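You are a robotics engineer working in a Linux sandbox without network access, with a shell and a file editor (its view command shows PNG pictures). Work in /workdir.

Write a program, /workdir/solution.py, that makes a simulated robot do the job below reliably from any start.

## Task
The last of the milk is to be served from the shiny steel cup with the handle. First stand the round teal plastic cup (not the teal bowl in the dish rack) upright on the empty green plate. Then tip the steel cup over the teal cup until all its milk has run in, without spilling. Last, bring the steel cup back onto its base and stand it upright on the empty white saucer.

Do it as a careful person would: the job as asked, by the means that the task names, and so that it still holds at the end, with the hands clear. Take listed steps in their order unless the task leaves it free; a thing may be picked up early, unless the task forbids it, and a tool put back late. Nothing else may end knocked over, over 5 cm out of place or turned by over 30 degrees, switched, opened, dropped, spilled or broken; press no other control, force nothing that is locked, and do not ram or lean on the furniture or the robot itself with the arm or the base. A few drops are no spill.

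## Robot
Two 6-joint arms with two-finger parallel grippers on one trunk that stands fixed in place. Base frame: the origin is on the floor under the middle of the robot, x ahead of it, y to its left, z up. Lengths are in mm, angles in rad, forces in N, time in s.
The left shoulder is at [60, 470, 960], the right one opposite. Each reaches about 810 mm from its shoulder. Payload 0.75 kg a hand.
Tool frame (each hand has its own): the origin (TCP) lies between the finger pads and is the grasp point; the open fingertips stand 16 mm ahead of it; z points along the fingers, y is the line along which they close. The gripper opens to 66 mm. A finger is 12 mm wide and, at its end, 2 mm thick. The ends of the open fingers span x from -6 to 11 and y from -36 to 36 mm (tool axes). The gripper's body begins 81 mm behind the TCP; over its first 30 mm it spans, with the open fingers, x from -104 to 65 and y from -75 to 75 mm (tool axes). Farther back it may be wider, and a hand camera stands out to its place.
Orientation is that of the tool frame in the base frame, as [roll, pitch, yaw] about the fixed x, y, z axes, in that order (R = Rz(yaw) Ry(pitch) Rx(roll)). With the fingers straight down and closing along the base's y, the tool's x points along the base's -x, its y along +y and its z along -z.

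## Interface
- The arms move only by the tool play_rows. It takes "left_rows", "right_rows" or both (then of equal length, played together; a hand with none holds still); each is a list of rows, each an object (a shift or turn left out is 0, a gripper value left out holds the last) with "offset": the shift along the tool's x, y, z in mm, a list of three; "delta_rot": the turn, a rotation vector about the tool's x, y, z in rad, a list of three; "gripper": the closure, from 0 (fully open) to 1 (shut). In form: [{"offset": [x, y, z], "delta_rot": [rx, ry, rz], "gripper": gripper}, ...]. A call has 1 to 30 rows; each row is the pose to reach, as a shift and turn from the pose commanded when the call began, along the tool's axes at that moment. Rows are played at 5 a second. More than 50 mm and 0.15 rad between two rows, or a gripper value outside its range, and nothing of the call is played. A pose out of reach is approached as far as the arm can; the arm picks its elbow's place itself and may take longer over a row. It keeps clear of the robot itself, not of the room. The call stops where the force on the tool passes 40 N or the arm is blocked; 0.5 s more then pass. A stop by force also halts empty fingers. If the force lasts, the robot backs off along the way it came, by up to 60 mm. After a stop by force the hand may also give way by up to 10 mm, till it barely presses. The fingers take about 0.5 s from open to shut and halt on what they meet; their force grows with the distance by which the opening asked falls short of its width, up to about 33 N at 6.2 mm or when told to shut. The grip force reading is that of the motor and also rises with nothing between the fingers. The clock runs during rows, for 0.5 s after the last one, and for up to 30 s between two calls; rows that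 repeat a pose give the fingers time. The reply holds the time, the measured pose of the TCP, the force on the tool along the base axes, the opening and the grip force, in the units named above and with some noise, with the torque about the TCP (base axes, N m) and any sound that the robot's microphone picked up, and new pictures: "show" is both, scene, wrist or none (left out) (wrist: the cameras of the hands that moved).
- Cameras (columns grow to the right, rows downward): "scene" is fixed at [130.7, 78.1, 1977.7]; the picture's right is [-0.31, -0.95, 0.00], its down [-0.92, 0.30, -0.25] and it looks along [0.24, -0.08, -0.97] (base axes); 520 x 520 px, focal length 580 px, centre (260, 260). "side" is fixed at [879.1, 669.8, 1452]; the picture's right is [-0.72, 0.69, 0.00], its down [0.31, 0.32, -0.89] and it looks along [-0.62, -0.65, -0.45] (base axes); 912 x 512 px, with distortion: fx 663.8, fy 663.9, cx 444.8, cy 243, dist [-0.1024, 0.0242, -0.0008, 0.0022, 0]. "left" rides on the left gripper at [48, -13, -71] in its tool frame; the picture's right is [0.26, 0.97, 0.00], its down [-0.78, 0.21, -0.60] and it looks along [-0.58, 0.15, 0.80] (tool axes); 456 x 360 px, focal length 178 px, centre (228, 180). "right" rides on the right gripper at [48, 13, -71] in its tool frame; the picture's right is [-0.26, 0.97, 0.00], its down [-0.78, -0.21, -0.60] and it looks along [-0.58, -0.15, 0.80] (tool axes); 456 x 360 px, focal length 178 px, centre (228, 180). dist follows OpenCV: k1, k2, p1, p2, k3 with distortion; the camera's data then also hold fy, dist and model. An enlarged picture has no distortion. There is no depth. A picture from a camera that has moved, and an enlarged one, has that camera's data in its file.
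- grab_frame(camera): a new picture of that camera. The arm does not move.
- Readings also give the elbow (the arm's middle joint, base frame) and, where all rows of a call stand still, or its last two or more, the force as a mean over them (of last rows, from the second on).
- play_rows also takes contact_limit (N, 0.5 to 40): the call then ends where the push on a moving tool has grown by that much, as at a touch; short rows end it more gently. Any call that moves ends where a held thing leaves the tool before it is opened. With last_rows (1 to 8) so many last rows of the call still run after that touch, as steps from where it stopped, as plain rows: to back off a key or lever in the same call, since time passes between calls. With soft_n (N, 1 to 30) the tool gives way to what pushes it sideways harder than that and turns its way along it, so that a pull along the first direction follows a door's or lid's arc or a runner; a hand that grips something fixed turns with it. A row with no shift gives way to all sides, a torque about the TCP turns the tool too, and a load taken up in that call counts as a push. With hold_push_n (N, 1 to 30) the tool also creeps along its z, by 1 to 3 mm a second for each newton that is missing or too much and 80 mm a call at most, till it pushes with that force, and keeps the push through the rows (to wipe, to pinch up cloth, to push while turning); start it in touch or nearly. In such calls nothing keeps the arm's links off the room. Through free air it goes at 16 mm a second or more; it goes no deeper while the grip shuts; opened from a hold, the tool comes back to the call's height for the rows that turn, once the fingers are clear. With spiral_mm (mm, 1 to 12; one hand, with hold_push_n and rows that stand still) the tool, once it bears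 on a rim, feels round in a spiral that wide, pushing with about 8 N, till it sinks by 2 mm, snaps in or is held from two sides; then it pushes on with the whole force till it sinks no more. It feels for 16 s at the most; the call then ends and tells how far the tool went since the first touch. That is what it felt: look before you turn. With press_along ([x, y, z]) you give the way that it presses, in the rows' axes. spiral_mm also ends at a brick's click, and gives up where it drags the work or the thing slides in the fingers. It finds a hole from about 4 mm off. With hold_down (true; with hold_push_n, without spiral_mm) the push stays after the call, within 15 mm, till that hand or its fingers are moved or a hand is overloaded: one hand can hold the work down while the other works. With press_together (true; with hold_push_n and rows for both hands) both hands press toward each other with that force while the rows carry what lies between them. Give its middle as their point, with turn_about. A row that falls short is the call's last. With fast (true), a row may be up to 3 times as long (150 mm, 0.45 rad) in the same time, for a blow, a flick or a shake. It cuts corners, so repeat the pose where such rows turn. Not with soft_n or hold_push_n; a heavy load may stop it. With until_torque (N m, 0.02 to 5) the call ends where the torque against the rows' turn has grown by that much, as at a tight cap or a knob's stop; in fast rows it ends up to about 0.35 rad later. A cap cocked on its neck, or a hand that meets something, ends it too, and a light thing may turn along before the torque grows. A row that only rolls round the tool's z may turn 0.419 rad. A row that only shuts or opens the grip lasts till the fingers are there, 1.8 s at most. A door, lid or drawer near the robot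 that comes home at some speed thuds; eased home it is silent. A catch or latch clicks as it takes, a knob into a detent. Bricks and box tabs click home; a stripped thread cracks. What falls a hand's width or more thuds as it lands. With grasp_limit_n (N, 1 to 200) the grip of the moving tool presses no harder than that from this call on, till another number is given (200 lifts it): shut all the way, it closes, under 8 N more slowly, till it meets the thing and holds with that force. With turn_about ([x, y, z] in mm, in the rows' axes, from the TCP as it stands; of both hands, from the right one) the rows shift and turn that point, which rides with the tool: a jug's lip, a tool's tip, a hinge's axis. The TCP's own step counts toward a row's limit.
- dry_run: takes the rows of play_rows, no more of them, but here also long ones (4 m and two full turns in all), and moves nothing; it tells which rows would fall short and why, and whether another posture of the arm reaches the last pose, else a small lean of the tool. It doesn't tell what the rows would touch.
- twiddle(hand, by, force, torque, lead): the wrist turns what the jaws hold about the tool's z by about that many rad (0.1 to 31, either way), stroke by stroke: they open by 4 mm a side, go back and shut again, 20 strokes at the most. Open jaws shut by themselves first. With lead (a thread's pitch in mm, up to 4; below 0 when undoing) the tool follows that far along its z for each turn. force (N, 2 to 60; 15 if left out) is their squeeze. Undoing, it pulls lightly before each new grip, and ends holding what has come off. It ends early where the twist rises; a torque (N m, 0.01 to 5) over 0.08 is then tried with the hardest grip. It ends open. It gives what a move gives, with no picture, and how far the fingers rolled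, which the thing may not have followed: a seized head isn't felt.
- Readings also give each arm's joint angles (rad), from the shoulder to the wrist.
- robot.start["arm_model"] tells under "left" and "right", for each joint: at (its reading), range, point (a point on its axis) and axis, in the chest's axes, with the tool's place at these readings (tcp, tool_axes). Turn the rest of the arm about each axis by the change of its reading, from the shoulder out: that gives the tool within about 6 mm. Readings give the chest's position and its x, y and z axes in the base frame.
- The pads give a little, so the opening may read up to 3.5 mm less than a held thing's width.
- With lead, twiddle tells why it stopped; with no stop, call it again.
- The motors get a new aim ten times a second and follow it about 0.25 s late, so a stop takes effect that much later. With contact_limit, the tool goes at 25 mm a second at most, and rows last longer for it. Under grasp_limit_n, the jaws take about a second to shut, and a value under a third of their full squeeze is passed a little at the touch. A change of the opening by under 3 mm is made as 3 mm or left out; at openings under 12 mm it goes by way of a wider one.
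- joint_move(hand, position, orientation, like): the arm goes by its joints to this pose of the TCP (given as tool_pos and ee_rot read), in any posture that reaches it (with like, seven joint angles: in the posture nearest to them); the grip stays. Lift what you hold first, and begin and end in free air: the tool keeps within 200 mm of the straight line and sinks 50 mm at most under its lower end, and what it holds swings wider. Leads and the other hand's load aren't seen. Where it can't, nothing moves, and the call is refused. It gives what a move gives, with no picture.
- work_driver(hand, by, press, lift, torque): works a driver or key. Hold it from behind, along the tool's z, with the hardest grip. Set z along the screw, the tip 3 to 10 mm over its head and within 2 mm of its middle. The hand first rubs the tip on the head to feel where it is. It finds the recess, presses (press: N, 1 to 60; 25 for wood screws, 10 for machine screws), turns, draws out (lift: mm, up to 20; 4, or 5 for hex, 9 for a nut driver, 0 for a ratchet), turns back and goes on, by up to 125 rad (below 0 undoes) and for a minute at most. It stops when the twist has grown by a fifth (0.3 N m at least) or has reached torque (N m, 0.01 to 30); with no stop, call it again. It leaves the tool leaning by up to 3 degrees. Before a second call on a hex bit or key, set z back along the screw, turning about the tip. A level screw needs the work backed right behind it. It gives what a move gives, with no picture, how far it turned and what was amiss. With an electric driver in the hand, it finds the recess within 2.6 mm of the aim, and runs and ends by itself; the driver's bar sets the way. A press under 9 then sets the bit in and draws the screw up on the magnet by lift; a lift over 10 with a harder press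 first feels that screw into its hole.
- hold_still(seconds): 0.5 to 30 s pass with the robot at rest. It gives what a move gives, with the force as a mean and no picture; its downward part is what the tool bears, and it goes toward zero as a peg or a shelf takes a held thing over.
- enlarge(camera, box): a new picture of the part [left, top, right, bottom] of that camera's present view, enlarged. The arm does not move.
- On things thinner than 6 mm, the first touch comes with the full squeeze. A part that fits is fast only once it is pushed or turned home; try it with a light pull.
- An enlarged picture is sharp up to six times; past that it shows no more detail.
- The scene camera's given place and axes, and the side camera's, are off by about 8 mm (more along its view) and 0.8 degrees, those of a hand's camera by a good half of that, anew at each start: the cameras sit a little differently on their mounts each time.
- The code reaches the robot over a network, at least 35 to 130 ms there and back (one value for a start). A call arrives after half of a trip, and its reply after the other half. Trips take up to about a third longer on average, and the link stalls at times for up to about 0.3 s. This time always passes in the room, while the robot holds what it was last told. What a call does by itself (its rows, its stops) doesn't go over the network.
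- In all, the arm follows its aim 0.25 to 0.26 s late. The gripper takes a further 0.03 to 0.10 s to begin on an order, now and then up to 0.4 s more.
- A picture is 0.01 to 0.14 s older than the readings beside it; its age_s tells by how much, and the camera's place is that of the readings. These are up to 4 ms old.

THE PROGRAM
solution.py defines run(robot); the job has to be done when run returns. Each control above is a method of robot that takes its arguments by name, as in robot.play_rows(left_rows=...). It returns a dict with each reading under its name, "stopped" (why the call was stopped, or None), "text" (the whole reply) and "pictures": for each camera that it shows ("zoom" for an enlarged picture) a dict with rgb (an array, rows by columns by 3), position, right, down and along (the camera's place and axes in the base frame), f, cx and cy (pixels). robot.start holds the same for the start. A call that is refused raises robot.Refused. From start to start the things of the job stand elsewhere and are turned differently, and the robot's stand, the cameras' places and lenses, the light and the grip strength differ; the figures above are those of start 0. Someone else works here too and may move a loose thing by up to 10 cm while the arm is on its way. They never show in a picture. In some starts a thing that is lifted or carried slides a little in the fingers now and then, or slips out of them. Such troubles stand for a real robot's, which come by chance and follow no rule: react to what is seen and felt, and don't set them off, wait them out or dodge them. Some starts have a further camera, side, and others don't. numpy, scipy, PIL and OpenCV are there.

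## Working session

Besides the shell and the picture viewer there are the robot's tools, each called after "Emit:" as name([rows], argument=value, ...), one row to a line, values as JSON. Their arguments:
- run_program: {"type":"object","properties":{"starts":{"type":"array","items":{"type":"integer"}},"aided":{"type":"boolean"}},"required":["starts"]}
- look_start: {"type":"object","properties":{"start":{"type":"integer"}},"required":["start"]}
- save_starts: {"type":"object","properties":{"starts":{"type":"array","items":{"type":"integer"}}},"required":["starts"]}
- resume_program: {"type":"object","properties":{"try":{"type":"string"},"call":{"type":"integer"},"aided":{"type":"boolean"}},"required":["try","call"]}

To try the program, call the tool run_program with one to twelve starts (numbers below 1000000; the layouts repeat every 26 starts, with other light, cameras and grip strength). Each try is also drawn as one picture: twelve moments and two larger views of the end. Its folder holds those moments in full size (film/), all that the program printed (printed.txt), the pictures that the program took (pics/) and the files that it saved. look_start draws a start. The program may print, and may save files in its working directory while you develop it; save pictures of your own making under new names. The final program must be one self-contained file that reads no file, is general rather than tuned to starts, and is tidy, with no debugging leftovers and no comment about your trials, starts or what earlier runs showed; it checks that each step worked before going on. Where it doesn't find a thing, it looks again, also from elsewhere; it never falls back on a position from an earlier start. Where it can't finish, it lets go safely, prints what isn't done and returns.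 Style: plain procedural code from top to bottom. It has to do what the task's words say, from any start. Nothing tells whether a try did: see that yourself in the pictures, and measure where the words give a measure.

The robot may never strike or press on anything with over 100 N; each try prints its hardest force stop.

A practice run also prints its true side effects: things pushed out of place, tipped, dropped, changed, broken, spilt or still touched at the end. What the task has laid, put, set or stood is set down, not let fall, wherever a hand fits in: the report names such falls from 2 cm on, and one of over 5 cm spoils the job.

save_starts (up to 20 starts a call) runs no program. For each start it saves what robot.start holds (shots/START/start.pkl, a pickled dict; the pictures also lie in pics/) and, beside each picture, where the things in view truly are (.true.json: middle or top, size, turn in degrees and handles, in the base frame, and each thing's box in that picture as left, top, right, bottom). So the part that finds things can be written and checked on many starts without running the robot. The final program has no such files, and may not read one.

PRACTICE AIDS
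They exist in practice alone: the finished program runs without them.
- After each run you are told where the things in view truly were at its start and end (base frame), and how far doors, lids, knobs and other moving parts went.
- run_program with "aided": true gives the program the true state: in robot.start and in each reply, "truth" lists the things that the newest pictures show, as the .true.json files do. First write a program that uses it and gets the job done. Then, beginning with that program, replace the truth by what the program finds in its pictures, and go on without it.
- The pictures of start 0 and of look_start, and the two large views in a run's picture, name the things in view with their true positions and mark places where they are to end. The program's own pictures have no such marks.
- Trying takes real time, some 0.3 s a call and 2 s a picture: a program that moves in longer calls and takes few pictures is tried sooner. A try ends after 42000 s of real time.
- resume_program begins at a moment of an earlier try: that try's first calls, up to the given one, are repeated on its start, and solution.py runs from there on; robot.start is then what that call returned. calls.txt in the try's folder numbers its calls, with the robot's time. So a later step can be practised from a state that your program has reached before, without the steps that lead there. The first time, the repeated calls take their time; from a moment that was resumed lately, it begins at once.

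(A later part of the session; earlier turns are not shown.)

```bash
cd /workdir && ls && ls dev && cat dev/p1.py
```

```text
dev
pics
runs
shots
solution.py
start0
view
dbg.py
e1.py
e2.py
e3.py
e4.py
e5.py
e6.py
e7.py
exp.py
kin.py
lay.py
mot.py
p1.py
p2.py
p3.py
prog.py
reach.py
sheet.py
sides.py
t1.py
t2.py
t3.py
t4.py
t4m.py
t5.py
vis.py
"""Serves the last of the milk.

The teal cup is carried by its rim to the green plate. The steel cup (the "pot") is turned by its rim till its
handle is at hand, taken with one finger through the handle, emptied slowly and stood on the saucer.
Things are found by fitting their outlines to pictures, and the free hand's camera guides the working hand.
Poses are 4 x 4 matrices in mm and rad. A grasp is the tool's pose in the axes of the thing that it holds.
"""
import cv2
import numpy as np
from scipy.spatial.transform import Rotation

X, Y, UP = np.eye(3)
OTHER = {"left": "right", "right": "left"}
SIDE = {"left": 1, "right": -1}

# The arms: waist, shoulder, elbow, forearm roll, wrist pitch, wrist roll. The wrist is never let come straight.
SHOULDER = {"left": np.array([60.0, 470.0, 960.0]), "right": np.array([60.0, -470.0, 960.0])}
UPPER_ARM, FOREARM, HAND, CRANK = 305.94, 300.0, 200.0, 0.1974
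LOWEST = np.array([-2.0, -1.1, 0.55, -2.85, 0.27, -2.9])
HIGHEST = np.array([2.0, 1.15, 2.55, 2.85, 2.05, 2.9])
# Balls (x, y, z, radius; tool axes) that enclose the gripper behind its fingers, and one finger's corners.
GRIPPER = np.array([[0, y, -98, 26] for y in (-52, -26, 0, 26, 52)]
                   + [[-82, 0, -112, 32], [-45, 0, -118, 22], [48, 13, -80, 17], [48, -13, -80, 17],
                      [0, 0, -140, 36], [0, 0, -172, 34], [0, 0, -200, 40]], float)
FINGER = np.array([[8, 0, 16], [-3, 0, 16], [8, 2, 16], [-3, 2, 16], [19, 6, -43], [19, 25, -43],
                   [-28, 25, -56], [-28, 7, -56], [26, 7, -56], [26, 27, -56]], float)

# The things. outline: (radius, height) of the wall; rings: (radius, height, sign of the edge); paint: the mix of
# red, green and blue in which the thing stands out; sign: 0 where it may be lighter or darker than what is round it.
COUNTER = 900.0
WELL = 12.0
WORK_AREA = np.array([[270.0, -500.0], [780.0, 450.0]])
SHAPES = {
    "cup": {"outline": [(23.5, 0), (43.5, 24), (48.8, 51)], "rings": [(46.0, 51, 1)], "oval": 1.026,
            "paint": (-0.7, 0, 0), "sign": 1, "sure": 0.4},
    "plate": {"outline": [(60, 9), (90, 21), (89.5, 23)], "rings": [], "oval": 1.0,
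              "paint": (-0.5, 1, -0.5), "sign": 1, "sure": 0.4},
    "saucer": {"outline": [(45, 9), (70, 21), (69.5, 23)], "rings": [(65.2, 22.5, -1), (63.0, 22, 1)], "oval": 1.0,
               "paint": (0.5, 0.5, 0), "sign": 1, "sure": 0.3},
    "pot": {"outline": [(37, 0), (42, 39), (30, 85)], "rings": [(30, 85, 1), (28.3, 85, -1)], "oval": 1.0,
            "paint": (0.33, 0.34, 0.33), "sign": 0, "sure": 0.3},
}
HANDLE = np.array([[31, 0, 79], [74.5, 0, 72.5], [70, 0, 35], [39, 0, 23]], float)
HANDLE_RADIUS = 4.2
NAMES = {"cup": "teal cup", "plate": "green plate", "saucer": "white saucer", "pot": "steel cup"}

state = {}
world = {}


class Trouble(Exception):
    """A step did not work out."""


# ---------------------------------------------------------------- poses

def unit(v):
    return v / np.linalg.norm(v)


def shift(v):
    T = np.eye(4)
    T[:3, 3] = v
    return T


def turn(v):
    T = np.eye(4)
    T[:3, :3] = cv2.Rodrigues(np.asarray(v, float))[0]
    return T


def turn_about(point, v):
    return shift(point) @ turn(v) @ shift(-point)


def frame(origin, z, y):
    T = shift(origin)
    z = unit(z)
    y = unit(y - z * (y @ z))
    T[:3, :3] = np.column_stack([np.cross(y, z), y, z])
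    return T


def inv(T):
    return np.linalg.inv(T)


def at(T, points):
    return points @ T[:3, :3].T + T[:3, 3]


def rotation(T):
    return Rotation.from_matrix(T[:3, :3]).as_rotvec()


def bearing(v):
    return np.arctan2(v[1], v[0])


def compass(angle):
    return np.array([np.cos(angle), np.sin(angle), 0.0])


def lean(T):
    """The turn that tips the vertical onto the pose's z."""
    axis = np.cross(UP, T[:3, 2])
    return axis * np.arccos(np.clip(T[2, 2], -1, 1)) / max(np.linalg.norm(axis), 1e-9)


def yaw(T):
    return bearing((turn(-lean(T)) @ T)[:3, 0])


def upright(origin, angle=0.0):
    return shift(origin) @ turn(angle * UP)


def raised(T, height):
    return shift(height * UP) @ T


def apart(A, B):
    """The distance between two things' feet, along the counter."""
    return np.linalg.norm(A[:2, 3] - B[:2, 3])


def steps(A, B, length, angle):
    """How many steps of that length and angle lead from one pose to the other."""
    far = np.linalg.norm(B[:3, 3] - A[:3, 3]) / length
    return max(1, int(np.ceil(max(far, np.linalg.norm(rotation(inv(A) @ B)) / angle))))


def between(A, B, length, angle):
    n, spin = steps(A, B, length, angle), rotation(inv(A) @ B)
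    return [shift((B[:3, 3] - A[:3, 3]) * k / n) @ A @ turn(spin * k / n) for k in range(1, n + 1)]


def pointing(heading, pitch):
    """The tool's axes with the fingers along that heading, pitched down, and the hand's camera under them."""
    return turn(heading * UP) @ turn((pitch + np.pi / 2) * Y)


# ---------------------------------------------------------------- the arms' geometry

def forward(hand, q):
    slope = q[1] + q[2] - np.pi / 2
    elbow = UPPER_ARM * np.array([np.sin(q[1] + CRANK), 0, np.cos(q[1] + CRANK)])
    wrist = upright(SHOULDER[hand], q[0]) @ shift(elbow) @ turn(slope * Y) @ shift(FOREARM * X)
    return wrist @ turn(q[3] * X) @ turn(q[4] * Y) @ turn(q[5] * X) @ shift(HAND * X) @ turn(np.pi / 2 * Y)


def inverse(hand, tool):
    wrist = tool[:3, 3] - HAND * tool[:3, 2] - SHOULDER[hand]
    d = np.clip(np.linalg.norm(wrist), 50, UPPER_ARM + FOREARM - 0.01)
    waist, rise = bearing(wrist), np.arctan2(wrist[2], np.hypot(wrist[0], wrist[1]))
    shoulder = np.pi / 2 - rise - CRANK - np.arccos((UPPER_ARM ** 2 + d * d - FOREARM ** 2) / (2 * UPPER_ARM * d))
    slope = np.arccos((FOREARM ** 2 + d * d - UPPER_ARM ** 2) / (2 * FOREARM * d)) - rise
    M = turn(-slope * Y) @ turn(-waist * UP) @ tool @ turn(-np.pi / 2 * Y)
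    return np.array([waist, shoulder, slope + np.pi / 2 - shoulder, np.arctan2(M[1, 0], -M[2, 0]),
                     np.arccos(np.clip(M[0, 0], -1, 1)), np.arctan2(M[0, 1], M[0, 2])])


def slack(q):
    return np.minimum(q - LOWEST, HIGHEST - q)


def balls(hand, tool, opening=24.0):
    """Middles and radii of balls that enclose the fingers, the gripper and the forearm."""
    q = inverse(hand, tool)
    fingers = [[0, s * (opening / 2 + r / 2), z, r] for s in (-1, 1) for z, r in ((8, 9), (-15, 14), (-45, 24))]
    near = np.vstack([fingers, GRIPPER])
    wrist = tool[:3, 3] - HAND * tool[:3, 2]
    elbow = SHOULDER[hand] + UPPER_ARM * (np.sin(q[1] + CRANK) * compass(q[0]) + np.cos(q[1] + CRANK) * UP)
    arm = wrist + np.linspace(0.2, 1, 5)[:, None] * (elbow - wrist)
    return np.vstack([at(tool, near[:, :3]), arm]), np.r_[near[:, 3], np.full(5, 36.0)]


def circle(radius, height, oval=1.0, n=72):
    a = np.arange(n) * 2 * np.pi / n
    return np.stack([radius * oval * np.cos(a), radius / oval * np.sin(a), np.full(n, float(height))], 1)


def skin(kind, n=72):
    return np.vstack([circle(r, z, SHAPES[kind]["oval"], n) for r, z in SHAPES[kind]["outline"]])


def room(points, radii, skip=()):
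    """How far balls stay from the things on the counter, whose places are known only roughly."""
    posts = [(T[:3, 3], SHAPES[kind]["outline"][1][0] + 12, T[2, 3] + SHAPES[kind]["outline"][-1][1])
             for kind, T in world.items() if kind not in skip]
    if "pot" in world and "handle" not in skip:
        posts += [(at(world["pot"], r * X), 9, world["pot"][2, 3] + 83) for r in (40, 55, 70)]
    least = np.inf
    for middle, radius, top in posts:
        out, over = np.linalg.norm(points[:, :2] - middle[:2], axis=1) - radius, points[:, 2] - top
        gap = np.hypot(np.maximum(out, 0), np.maximum(over, 0)) + np.minimum(np.maximum(out, over), 0)
        least = min(least, np.min(gap - radii))
    return least


def clearance(hand, tool, skip=(), opening=24.0):
    """How far the arm stays from the counter, the things on it and the other arm."""
    points, radii = balls(hand, tool, opening)
    others, other_radii = balls(OTHER[hand], tool_pose(OTHER[hand]), 66.0)
    arms = np.min(np.linalg.norm(points[:, None] - others, axis=2) - radii[:, None] - other_radii) - 25
    return min(room(points, radii, skip), np.min(points[:, 2] - radii) - COUNTER, arms)


def cost(hand, tools, skip=(), opening=24.0):
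    """How awkward these poses are: 0 with room to spare at every joint and all round, infinite where one can't be."""
    qs = np.array([inverse(hand, tool) for tool in tools])
    if slack(qs).min() < 0 or np.abs(np.diff(qs, axis=0)).max(initial=0) > 2.0:
        return np.inf
    free = min(clearance(hand, tool, skip, opening) for tool in tools)
    if free < 5:
        return np.inf
    return np.sum(np.maximum(1 - slack(qs).min(0) / 0.25, 0) ** 2) + max(1 - free / 25, 0) ** 2


def cheapest(options, limit=np.inf):
    """Of (cost, choice) pairs, the one with the least cost; (infinity, None) if none stays under the limit."""
    return min((o for o in options if o[0] < limit), key=lambda o: o[0], default=(np.inf, None))


# ---------------------------------------------------------------- moving

def tool_pose(hand):
    reading = state["reading"]
    T = shift(reading[hand + "_tool_pos"])
    T[:3, :3] = Rotation.from_euler("xyz", reading[hand + "_ee_rot"]).as_matrix()
    return T


def opening_of(hand):
    return state["reading"][hand + "_opening"]


def play(hand, rows, **options):
    reply = state["reading"] = state["robot"].play_rows(**{hand + "_rows": rows}, **options)
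    if reply["stopped"]:
        raise Trouble(f"the {hand} arm was stopped: {reply['stopped']}")


def order_for(hand, q):
    """What to ask for so that the joints come to q: each trails by its friction, the shoulder more when reaching."""
    reach = np.linalg.norm(forward(hand, q)[:2, 3] - SHOULDER[hand][:2])
    trail = np.radians([0.12, 0.2 + 0.0013 * reach, 0.36, 0.15, 0.18, 0.18])
    return forward(hand, q + trail * (state["drift"][hand] - [0, 1, 0, 0, 0, 0]))


def follow(hand, path):
    """Moves through a list of joint angles, five a second; each call starts anew from where the arm has got to."""
    path = list(path)
    while path:
        q = inverse(hand, tool_pose(hand))
        first = last = order_for(hand, q)
        rows = []
        while path and len(rows) < 25:
            state["drift"][hand] = np.clip(state["drift"][hand] + (path[0] - q) / 0.002, -1, 1)
            q = path.pop(0)
            for last in between(last, order_for(hand, q), 45, 0.14):
                move = inv(first) @ last
                rows.append({"offset": move[:3, 3].tolist(), "delta_rot": rotation(move).tolist()})
        play(hand, rows[:30])


def trace(hand, tools):
    path = np.array([inverse(hand, tool) for tool in [tool_pose(hand)] + tools])
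    if slack(path[1:]).min() < min(-0.12, slack(path[0]).min() - 0.03) or np.abs(np.diff(path, axis=0)).max() > 1.0:
        raise Trouble(f"the {hand} arm does not reach")
    follow(hand, path[1:])


def line(hand, tool, length=15.0, angle=0.08):
    trace(hand, between(tool_pose(hand), tool, length, angle))


def settle(hand, tool, within=2.5):
    for _ in range(4):
        if steps(tool_pose(hand), tool, within, 0.02) == 1:
            return
        line(hand, tool, 5.0)


def travel(hand, tool):
    """Takes the empty hand through free air by its joints, over the top if the direct way is not clear."""
    start, goal = inverse(hand, tool_pose(hand)), inverse(hand, tool)
    ends = min(clearance(hand, T, opening=66.0) for T in (tool_pose(hand), tool))
    options = []
    for lift in (0.0, 0.12, 0.25, 0.4):
        up = np.array([0, -lift, 0, 0, 0, 0])
        path = [start]
        for q in (start + up, goal + up, goal):
            n = int(np.ceil(np.max(np.abs(q - path[-1]) / [0.06, 0.06, 0.07, 0.14, 0.12, 0.14])))
            path += list(np.linspace(path[-1], q, n + 1)[1:])
        free = min(clearance(hand, forward(hand, q), opening=66.0) for q in path)
        options.append((lift + max(min(40, ends - 3) - free, 0), path[1:]))
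    follow(hand, cheapest(options)[1])


def park(hand):
    """Takes the hand aside, out of the scene camera's way."""
    tool = shift([300, SIDE[hand] * 470, 1160]) @ pointing(0, 1.2)
    if steps(tool_pose(hand), tool, 60, 0.5) > 1:
        travel(hand, tool)


def open_to(hand, opening, **options):
    play(hand, [{"gripper": 1 - opening / 66}] * 2, **options)
```

```bash
cd /workdir && cat dev/p2.py
```

```text
# ---------------------------------------------------------------- pictures

def project(picture, points):
    d = points - picture["position"]
    depth = np.maximum(d @ picture["along"], 1.0)
    return np.stack([picture["cx"] + picture["f"] * (d @ picture["right"]) / depth,
                     picture["cy"] + picture["f"] * (d @ picture["down"]) / depth], -1)


def pixels_per_mm(picture, point):
    return picture["f"] / max((point - picture["position"]) @ picture["along"], 1.0)


def moved_camera(picture, T):
    axes = {name: T[:3, :3] @ picture[name] for name in ("right", "down", "along")}
    return dict(picture, position=at(T, np.asarray(picture["position"])), **axes)


def lens(camera):
    """The camera's data as it stands now."""
    return state["lens"][camera] if camera == "scene" else moved_camera(state["lens"][camera], tool_pose(camera))


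def middle(kind, T):
    return at(T, SHAPES[kind]["outline"][-1][1] / 2 * UP)


def blot(picture, points):
    hull = cv2.convexHull(np.clip(project(picture, points), -9999, 9999).astype(np.int32))
    cv2.fillConvexPoly(picture["mask"], hull, 0)
    cv2.polylines(picture["mask"], [hull], True, 0, int(picture["f"] / 45) % 30 + 1)


def snap(camera, around, radius=None):
    """A picture, enlarged to that radius round a point if one is given. Its mask is 0 where the robot is in the way."""
    view = lens(camera)
    if radius is None:
        picture = state["robot"].grab_frame(camera=camera)["pictures"][camera]
    else:
        size = np.array(view["rgb"].shape[1::-1])
        uv = project(view, around + radius * np.vstack([circle(np.cos(a), np.sin(a), n=8) for a in (-1.2, -0.6, 0, 0.6, 1.2)]))
        low, high = np.clip(uv.min(0), 0, size).astype(int), np.clip(uv.max(0), 0, size).astype(int)
        if np.min(high - low) < 20:
            return None
        picture = state["robot"].enlarge(camera=camera, box=low.tolist() + high.tolist())["pictures"]["zoom"]
    picture = dict(picture, position=view["position"], mask=np.ones(picture["rgb"].shape[:2], np.float32))
    for hand in SIDE:
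        if hand == camera:
            for s in (-1, 1):
                blot(picture, at(tool_pose(hand), (FINGER + opening_of(hand) / 2 * Y) * [1, s, 1]))
            continue
        for point, r in zip(*balls(hand, tool_pose(hand), opening_of(hand))):
            if 60 < (point - view["position"]) @ view["along"] < (around - view["position"]) @ view["along"] + 20:
                centre = np.clip(project(picture, point), -9999, 9999).astype(int).tolist()
                cv2.circle(picture["mask"], centre, int(r * pixels_per_mm(picture, point)), 0, -1)
    return picture


def sample(image, uv):
    grid = uv.reshape(-1, uv.shape[-2], 2).astype(np.float32)
    values = cv2.remap(image, grid[..., 0], grid[..., 1], cv2.INTER_LINEAR, borderMode=cv2.BORDER_CONSTANT)
    return values.reshape(uv.shape[:-1] + image.shape[2:])


def visible(picture, uv):
    inside = np.all((uv > 3) & (uv < np.array(picture["mask"].shape[::-1]) - 4), axis=-1)
    return inside & (sample(picture["mask"], uv) > 0.5)


def tint(kind, picture, blur):
    if (kind, blur) not in picture:
        mix = np.log(picture["rgb"].astype(np.float32) + 20) @ np.float32(SHAPES[kind]["paint"])
        picture[kind, blur] = cv2.GaussianBlur(mix, (0, 0), blur)
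    return picture[kind, blur]


def slopes(kind, picture, scale):
    """The directions in which the picture's tint rises, as vectors of length 1 where an edge is clear."""
    blur = max(0.7, 2 ** (round(2 * np.log2(0.8 * scale)) / 2))
    if (kind, blur, "slopes") not in picture:
        image = tint(kind, picture, blur)
        g = np.dstack([cv2.Sobel(image, cv2.CV_32F, 1, 0), cv2.Sobel(image, cv2.CV_32F, 0, 1)]) * np.float32(blur / 8)
        g /= np.sqrt((g * g).sum(2, keepdims=True) + np.float32(0.012 ** 2))
        picture[kind, blur, "slopes"] = g * picture["mask"][..., None]
    return picture[kind, blur, "slopes"]


# ---------------------------------------------------------------- fitting a thing's edges to a picture

def pieces(line_3d, line_2d, n, sign):
    s = np.r_[0, np.cumsum(np.linalg.norm(np.diff(line_2d, axis=0), axis=1))]
    points = np.stack([np.interp(np.linspace(0, s[-1], n + 1), s, line_3d[:, i]) for i in range(3)], 1)
    return np.column_stack([points[:-1], points[1:], np.full(n, sign)])


def body_edges(kind, T, picture):
    """A thing's outline and rings as the camera sees them: rows of start, end (in its own axes) and sign."""
    shape, body = SHAPES[kind], skin(kind)
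    uv = project(picture, at(T, body))
    order = cv2.convexHull(uv.astype(np.float32), returnPoints=False).ravel()
    order = np.r_[order, order[0]]
    edges = [pieces(body[order], uv[order], 120, shape["sign"])]
    for radius, height, sign in shape["rings"]:
        if at(inv(T), picture["position"])[2] > height + 8:
            ring = circle(radius, height, shape["oval"])[np.r_[0, 71:-1:-1]]
            edges.append(pieces(ring, project(picture, at(T, ring)), 60, sign))
    return np.vstack(edges)


def handle_edges(T, picture):
    eye, edges = at(inv(T), picture["position"]), []
    radii, heights = np.array(SHAPES["pot"]["outline"]).T
    for a, b in zip(HANDLE[:-1], HANDLE[1:]):
        side = HANDLE_RADIUS * unit(np.cross(b - a, a - eye))
        n = int(np.linalg.norm(np.cross(b - a, unit(a - eye))) / 3) + 1
        for s in (side, -side):
            points = a + s + np.linspace(0.1, 0.9, n + 1)[:, None] * (b - a)
            ray = points[:-1, None] + np.arange(3, 140, 4)[:, None] * unit(eye - a)
            inside = np.hypot(ray[..., 0], ray[..., 1]) < np.interp(ray[..., 2], heights, radii, left=0, right=0)
            edges.append(np.column_stack([points[:-1], points[1:], np.zeros(n)])[~inside.any(1)])
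    return np.vstack(edges)


def all_edges(kind, T, picture, handle):
    edges = body_edges(kind, T, picture)
    return np.vstack([edges, handle_edges(T, picture)]) if kind == "pot" and handle else edges


def laid_out(edges, T, picture):
    """The edges' middles in the room, and their runs and outward normals in the picture."""
    a, b = at(T, edges[:, :3]), at(T, edges[:, 3:6])
    run = project(picture, b) - project(picture, a)
    return (a + b) / 2, run, run[:, ::-1] * [1, -1] / np.maximum(np.linalg.norm(run, axis=1), 1e-6)[:, None]


def agreement(kind, edges, T, picture, shifts=np.zeros((1, 3))):
    """For each shift of the thing and each edge, how well the picture has an edge there: -1 to 1."""
    points, _, normal = laid_out(edges, T, picture)
    g = sample(slopes(kind, picture, pixels_per_mm(picture, T[:3, 3])), project(picture, shifts[:, None] + points))
    inward = -g[..., 0] * normal[:, 0] - g[..., 1] * normal[:, 1]
    across = g[..., 0] * normal[:, 1] - g[..., 1] * normal[:, 0]
    return np.where(edges[:, 6] == 0, inward ** 2 - across ** 2, edges[:, 6] * inward * np.abs(inward))


def quality(kind, T, picture, handle):
    edges = all_edges(kind, T, picture, handle)
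    seen = visible(picture, project(picture, laid_out(edges, T, picture)[0]))
    return agreement(kind, edges, T, picture).sum() / max(seen.sum(), 0.55 * len(edges))


def coloured(kind, T, picture):
    """Whether the picture has the thing's colour just inside its outline."""
    uv = project(picture, at(T, body_edges(kind, T, picture)[:120, :3]))
    uv = uv.mean(0) + (0.92 if kind == "cup" else 0.75) * (uv - uv.mean(0))
    r, g, b = sample(picture["rgb"], uv)[visible(picture, uv)].T + 10.0
    grey = np.maximum(np.maximum(r, g), b) < 1.4 * np.minimum(np.minimum(r, g), b)
    right = {"cup": (g > 1.35 * r) & (b > 1.35 * r) & (b > 0.85 * g), "plate": (g > 1.15 * r) & (g > 1.15 * b),
             "saucer": grey & (g > 140), "pot": grey}[kind]
    return len(right) > 25 and right.mean() > 0.55


def likely(kind, T, picture, shifts, count, handle):
    """The few shifts of a pose that fit the picture best, as (score, pose)."""
    score = agreement(kind, all_edges(kind, T, picture, handle)[::2], T, picture, shifts).mean(1)
    found = []
    for _ in range(count):
        i = np.argmax(score)
        found.append((score[i], shift(shifts[i]) @ T))
        score[np.linalg.norm(shifts - shifts[i], axis=1) < 9] = -1
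    return found


def edge_offsets(kind, picture, uv, run, normal, sign, reach):
    """How far along its normal the picture's edge lies from each piece, and how strong it is."""
    s = np.arange(-np.ceil(reach) - 1, np.ceil(reach) + 1.1, 0.5)
    across = uv[:, None] + s[:, None] * normal[:, None]
    profile = sum(sample(tint(kind, picture, 0.7), across + k * run[:, None]) for k in (-0.33, 0, 0.33)) / 3
    usable = visible(picture, across[:, [0, -1]]).all(1)[:, None]
    fall = cv2.blur((profile[:, :-2] - profile[:, 2:]) * usable, (1, 5)) * usable
    g = np.where(sign[:, None] == 0, np.abs(fall), np.maximum(fall * sign[:, None], 0))
    peak = g[:, 1:-1] * ((g[:, 1:-1] >= g[:, :-2]) & (g[:, 1:-1] > g[:, 2:]))
    i, k = np.arange(len(uv)), np.argmax(peak * np.exp(-(s[2:-2] / reach) ** 2), 1)
    left, centre, right = g[i, k], g[i, k + 1], g[i, k + 2]
    return s[k + 2] + 0.25 * np.clip((right - left) / np.maximum(2 * centre - left - right, 1e-6), -1, 1), peak[i, k]


def refine(kind, start, picture, handle, depth, tilt):
    """Draws a pose onto the picture's edges; depth (mm) and tilt (rad) say how far it may be off in these."""
    pivot = middle(kind, start)
    scale, ray = pixels_per_mm(picture, pivot), unit(pivot - picture["position"])
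    prior = np.zeros((6, 6))
    prior[:3, :3] = np.eye(3) / 30 ** 2 + np.outer(ray, ray) / depth ** 2
    prior[3:, 3:] = (np.eye(3) - 0.8 * np.outer(start[:3, 2], start[:3, 2])) / tilt ** 2
    x, T = np.zeros(6), start
    for reach in np.maximum(scale * np.array([4, 3, 2, 1.5, 1.2, 1.2]), 1.5):
        edges = all_edges(kind, T, picture, handle)
        points, run, normal = laid_out(edges, T, picture)
        uv = project(picture, points)
        offset, strength = edge_offsets(kind, picture, uv, run, normal, edges[:, 6], reach)
        nudges = [axis + 0 * points for axis in np.eye(3)] + [np.cross(axis, points - pivot - x[:3]) for axis in np.eye(3)]
        J = np.column_stack([((project(picture, points + 0.001 * d) - uv) * normal).sum(1) / 0.001 for d in nudges])
        dx = np.zeros(6)
        for _ in range(4):
            w = strength / (strength + 0.04) / (1 + ((offset - J @ dx) / (0.35 * reach)) ** 2) ** 2 / max(scale, 1) ** 2
            dx = np.linalg.solve(J.T @ (w[:, None] * J) + prior, J.T @ (w * offset) - prior @ x)
        x += dx
        T = shift(x[:3]) @ turn_about(pivot, x[3:]) @ start
    return T


def with_handle(T, picture):
    """The pot's pose turned about its axis till the handle fits, or None if no handle stands out."""
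    angles, score = np.radians(np.arange(0, 360, 3.0)), []
    for angle in angles:
        turned = T @ turn(angle * UP)
        edges = handle_edges(turned, picture)
        score.append(agreement("pot", edges, turned, picture).sum() / np.sqrt(len(edges) + 20) if len(edges) else 0)
    best = np.argmax(score)
    rival = np.max(np.array(score)[np.cos(angles - angles[best]) < np.cos(0.5)])
    return T @ turn(angles[best] * UP) if score[best] > max(1.3, 1.2 * rival) else None


def fit(kind, guess, picture, reach, turned, tilt):
    """The best pose within reach of a guess and its quality. turned: the guess's turn about its axis can be trusted."""
    pivot = middle(kind, guess)
    ray = unit(pivot - picture["position"])
    grid = np.arange(-reach, reach + 0.1, max(1.6, reach / 25, 1.1 / pixels_per_mm(picture, pivot)))
    depths = np.linspace(-0.7, 0.7, 5 if reach > 25 else 3) * min(reach, 40) if reach > 12 else [0]
    shifts = np.stack(np.meshgrid(grid, grid, depths), -1).reshape(-1, 3) @ frame(pivot, ray, picture["down"])[:3, :3].T
    starts = [T for _, T in likely(kind, guess, picture, shifts, 4, turned)]
    if kind == "cup" and not turned:
        starts = [T @ turn(angle * UP) for T in starts[:2] for angle in (0, 1.05, 2.1)]
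    poses = [refine(kind, T, picture, turned, min(reach, 20) ** 2 / 20, tilt) for T in starts]
    score, T = max(((quality(kind, T, picture, turned), T) for T in poses), key=lambda p: p[0])
    if kind == "pot" and not turned and score > 0.6 * SHAPES[kind]["sure"]:
        handled = with_handle(T, picture)
        if handled is None:
            return 0.0, T
        T = refine(kind, handled, picture, True, 10, tilt)
        score = quality(kind, T, picture, True)
    return score * coloured(kind, T, picture), T


def sight(camera, kind, guess, reach, turned=False, tilt=0.06, behind=()):
    """The pose of a thing near a guess as this camera sees it, or None. behind: (kind, pose) of what may hide it."""
    centre = middle(kind, guess)
    picture = snap(camera, centre, {"cup": 58, "plate": 92, "saucer": 72, "pot": 88}[kind] + reach)
    if picture is None:
        return None
    for other, T in behind:
        blot(picture, at(T, skin(other, 24)))
    score, T = fit(kind, guess, picture, reach, turned, tilt)
    return T if score > SHAPES[kind]["sure"] else None


def search(camera, kind, low, high):
    """Looks for an upright thing anywhere between two corners on the counter; its pose or None."""
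    picture = snap(camera, np.r_[(low + high) / 2, COUNTER])
    tile, heights = (160, [0]) if camera == "scene" else (70, [-22, 0, 22])
    found = []
    for x in np.arange(low[0] + tile / 2, high[0] + tile / 2, tile):
        for y in np.arange(low[1] + tile / 2, high[1] + tile / 2, tile):
            T = upright([x, y, COUNTER])
            scale = pixels_per_mm(picture, T[:3, 3])
            if scale < 2 and visible(picture, project(picture, at(T, circle(0.6 * tile, 30, n=8)))).any():
                grid = np.arange(-tile / 2, tile / 2, max(2.0, 1.1 / scale))
                found += likely(kind, T, picture, np.stack(np.meshgrid(grid, grid, heights), -1).reshape(-1, 3), 3, False)
    tried = []
    for score, T in sorted(found, key=lambda f: -f[0])[:25]:
        if len(tried) < 4 and score > 0.12 and coloured(kind, T, picture) and all(apart(T, t) > 30 for t in tried):
            tried.append(T)
            T = sight(camera, kind, T, 20, tilt=0.03 if camera == "scene" else 0.06)
            if T is not None:
                return T
    return None


def calibrate(hand):
    """Finds where the hand's camera truly sits, from its fingertips, seen against two different backgrounds."""
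    shots = []
    for tool in (shift([380, SIDE[hand] * 350, 1110]) @ pointing(-0.4 * SIDE[hand], 1.45), None):
        park(hand) if tool is None else travel(hand, tool)
        shots.append(state["robot"].enlarge(camera=hand, box=[114, 90, 342, 270])["pictures"]["zoom"])
    view = moved_camera(shots[1], inv(tool_pose(hand)))
    bright = cv2.GaussianBlur(np.maximum(shots[0]["rgb"], shots[1]["rgb"]).max(2).astype(np.float32), (0, 0), 0.7)
    rows, columns = np.indices(bright.shape)
    A, b, half = np.zeros((3, 3)), np.zeros(3), opening_of(hand) / 2
    for s in (-1, 1):
        tip, beyond = project(view, np.array([[11, s * (half + 1), 16], [12, s * (half + 0.5), 16]]))
        near = np.hypot(columns - tip[0], rows - tip[1]) < 0.22 * view["f"]
        dark, light = np.percentile(bright[near], [4, 70])
        blob = ((bright < dark + 0.35 * (light - dark)) & near).astype(np.uint8)
        count, labels, stats, _ = cv2.connectedComponentsWithStats(cv2.morphologyEx(blob, cv2.MORPH_OPEN, np.ones((3, 3))))
        if count < 2:
            return
        finger = np.argwhere(labels == 1 + np.argmax(stats[1:, 4]))[:, ::-1]
        out = finger @ unit(beyond - tip)
        u, v = (finger[out > out.max() - 1].mean(0) - [view["cx"], view["cy"]]) / view["f"]
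        ray = unit(view["along"] + u * view["right"] + v * view["down"])
        across = np.eye(3) - np.outer(ray, ray)
        A, b = A + across, b + across @ [7.7, s * (half + 0.45), 16.2]
    position = np.linalg.solve(A, b)
    if np.linalg.norm(position - view["position"]) < 15:
        state["lens"][hand]["position"] = position


# ---------------------------------------------------------------- knowing where things are

def note(kind, T):
    """Remembers a thing as standing upright where it was seen, on the counter or in a dish."""
    dishes = [dish for dish in ("plate", "saucer") if kind in ("cup", "pot") and dish in world]
    height = COUNTER + WELL * any(apart(T, world[dish]) < 60 for dish in dishes)
    world[kind] = upright([T[0, 3], T[1, 3], height], yaw(T))


def looking(axes, point, distance):
    """The tool pose with these axes from which its camera sees a point at that distance, clear of the fingers."""
    tool = shift(point - axes[:3, 3]) @ axes
    return tool @ shift(-np.array([48 - 0.19 * distance, 0, -71 + 0.98 * distance]))


def overlook(point):
    """Brings a hand's camera over a point of the counter, and tells which."""
    options = [(cost(hand, [tool], opening=66.0) + 1.2 - pitch + np.linalg.norm(point - SHOULDER[hand]) / 500, (hand, tool))
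               for hand in SIDE for pitch in (0.65, 0.8, 0.95, 1.1, 1.2)
               for tool in [looking(pointing(bearing(point - SHOULDER[hand]), pitch), point, 310)]]
    choice = cheapest(options)[1]
    if choice is None:
        return None
    travel(*choice)
    return choice[0]


def find(kind):
    """Looks for a thing where it last was, then all over the scene picture, then with the hands' cameras."""
    T = sight("scene", kind, world[kind], 25, tilt=0.03) if kind in world else None
    if T is None:
        T = search("scene", kind, *WORK_AREA)
    spots = [world[kind][:2, 3]] if kind in world else []
    for spot in spots + [(600, 100), (600, -200), (380, 220), (380, -220), (700, 150), (700, -300)]:
        hand = overlook(np.r_[spot, COUNTER + 30]) if T is None else None
        if hand:
            T = search(hand, kind, np.maximum(np.array(spot) - 210, WORK_AREA[0]), np.minimum(np.array(spot) + 210, WORK_AREA[1]))
            park(hand)
    if T is None:
        raise Trouble(f"the {NAMES[kind]} is not to be seen standing on the counter")
    note(kind, T)


def stands_on(kind, dish):
    return apart(world[kind], world[dish]) < {"cup": 30, "pot": 18}[kind]
```

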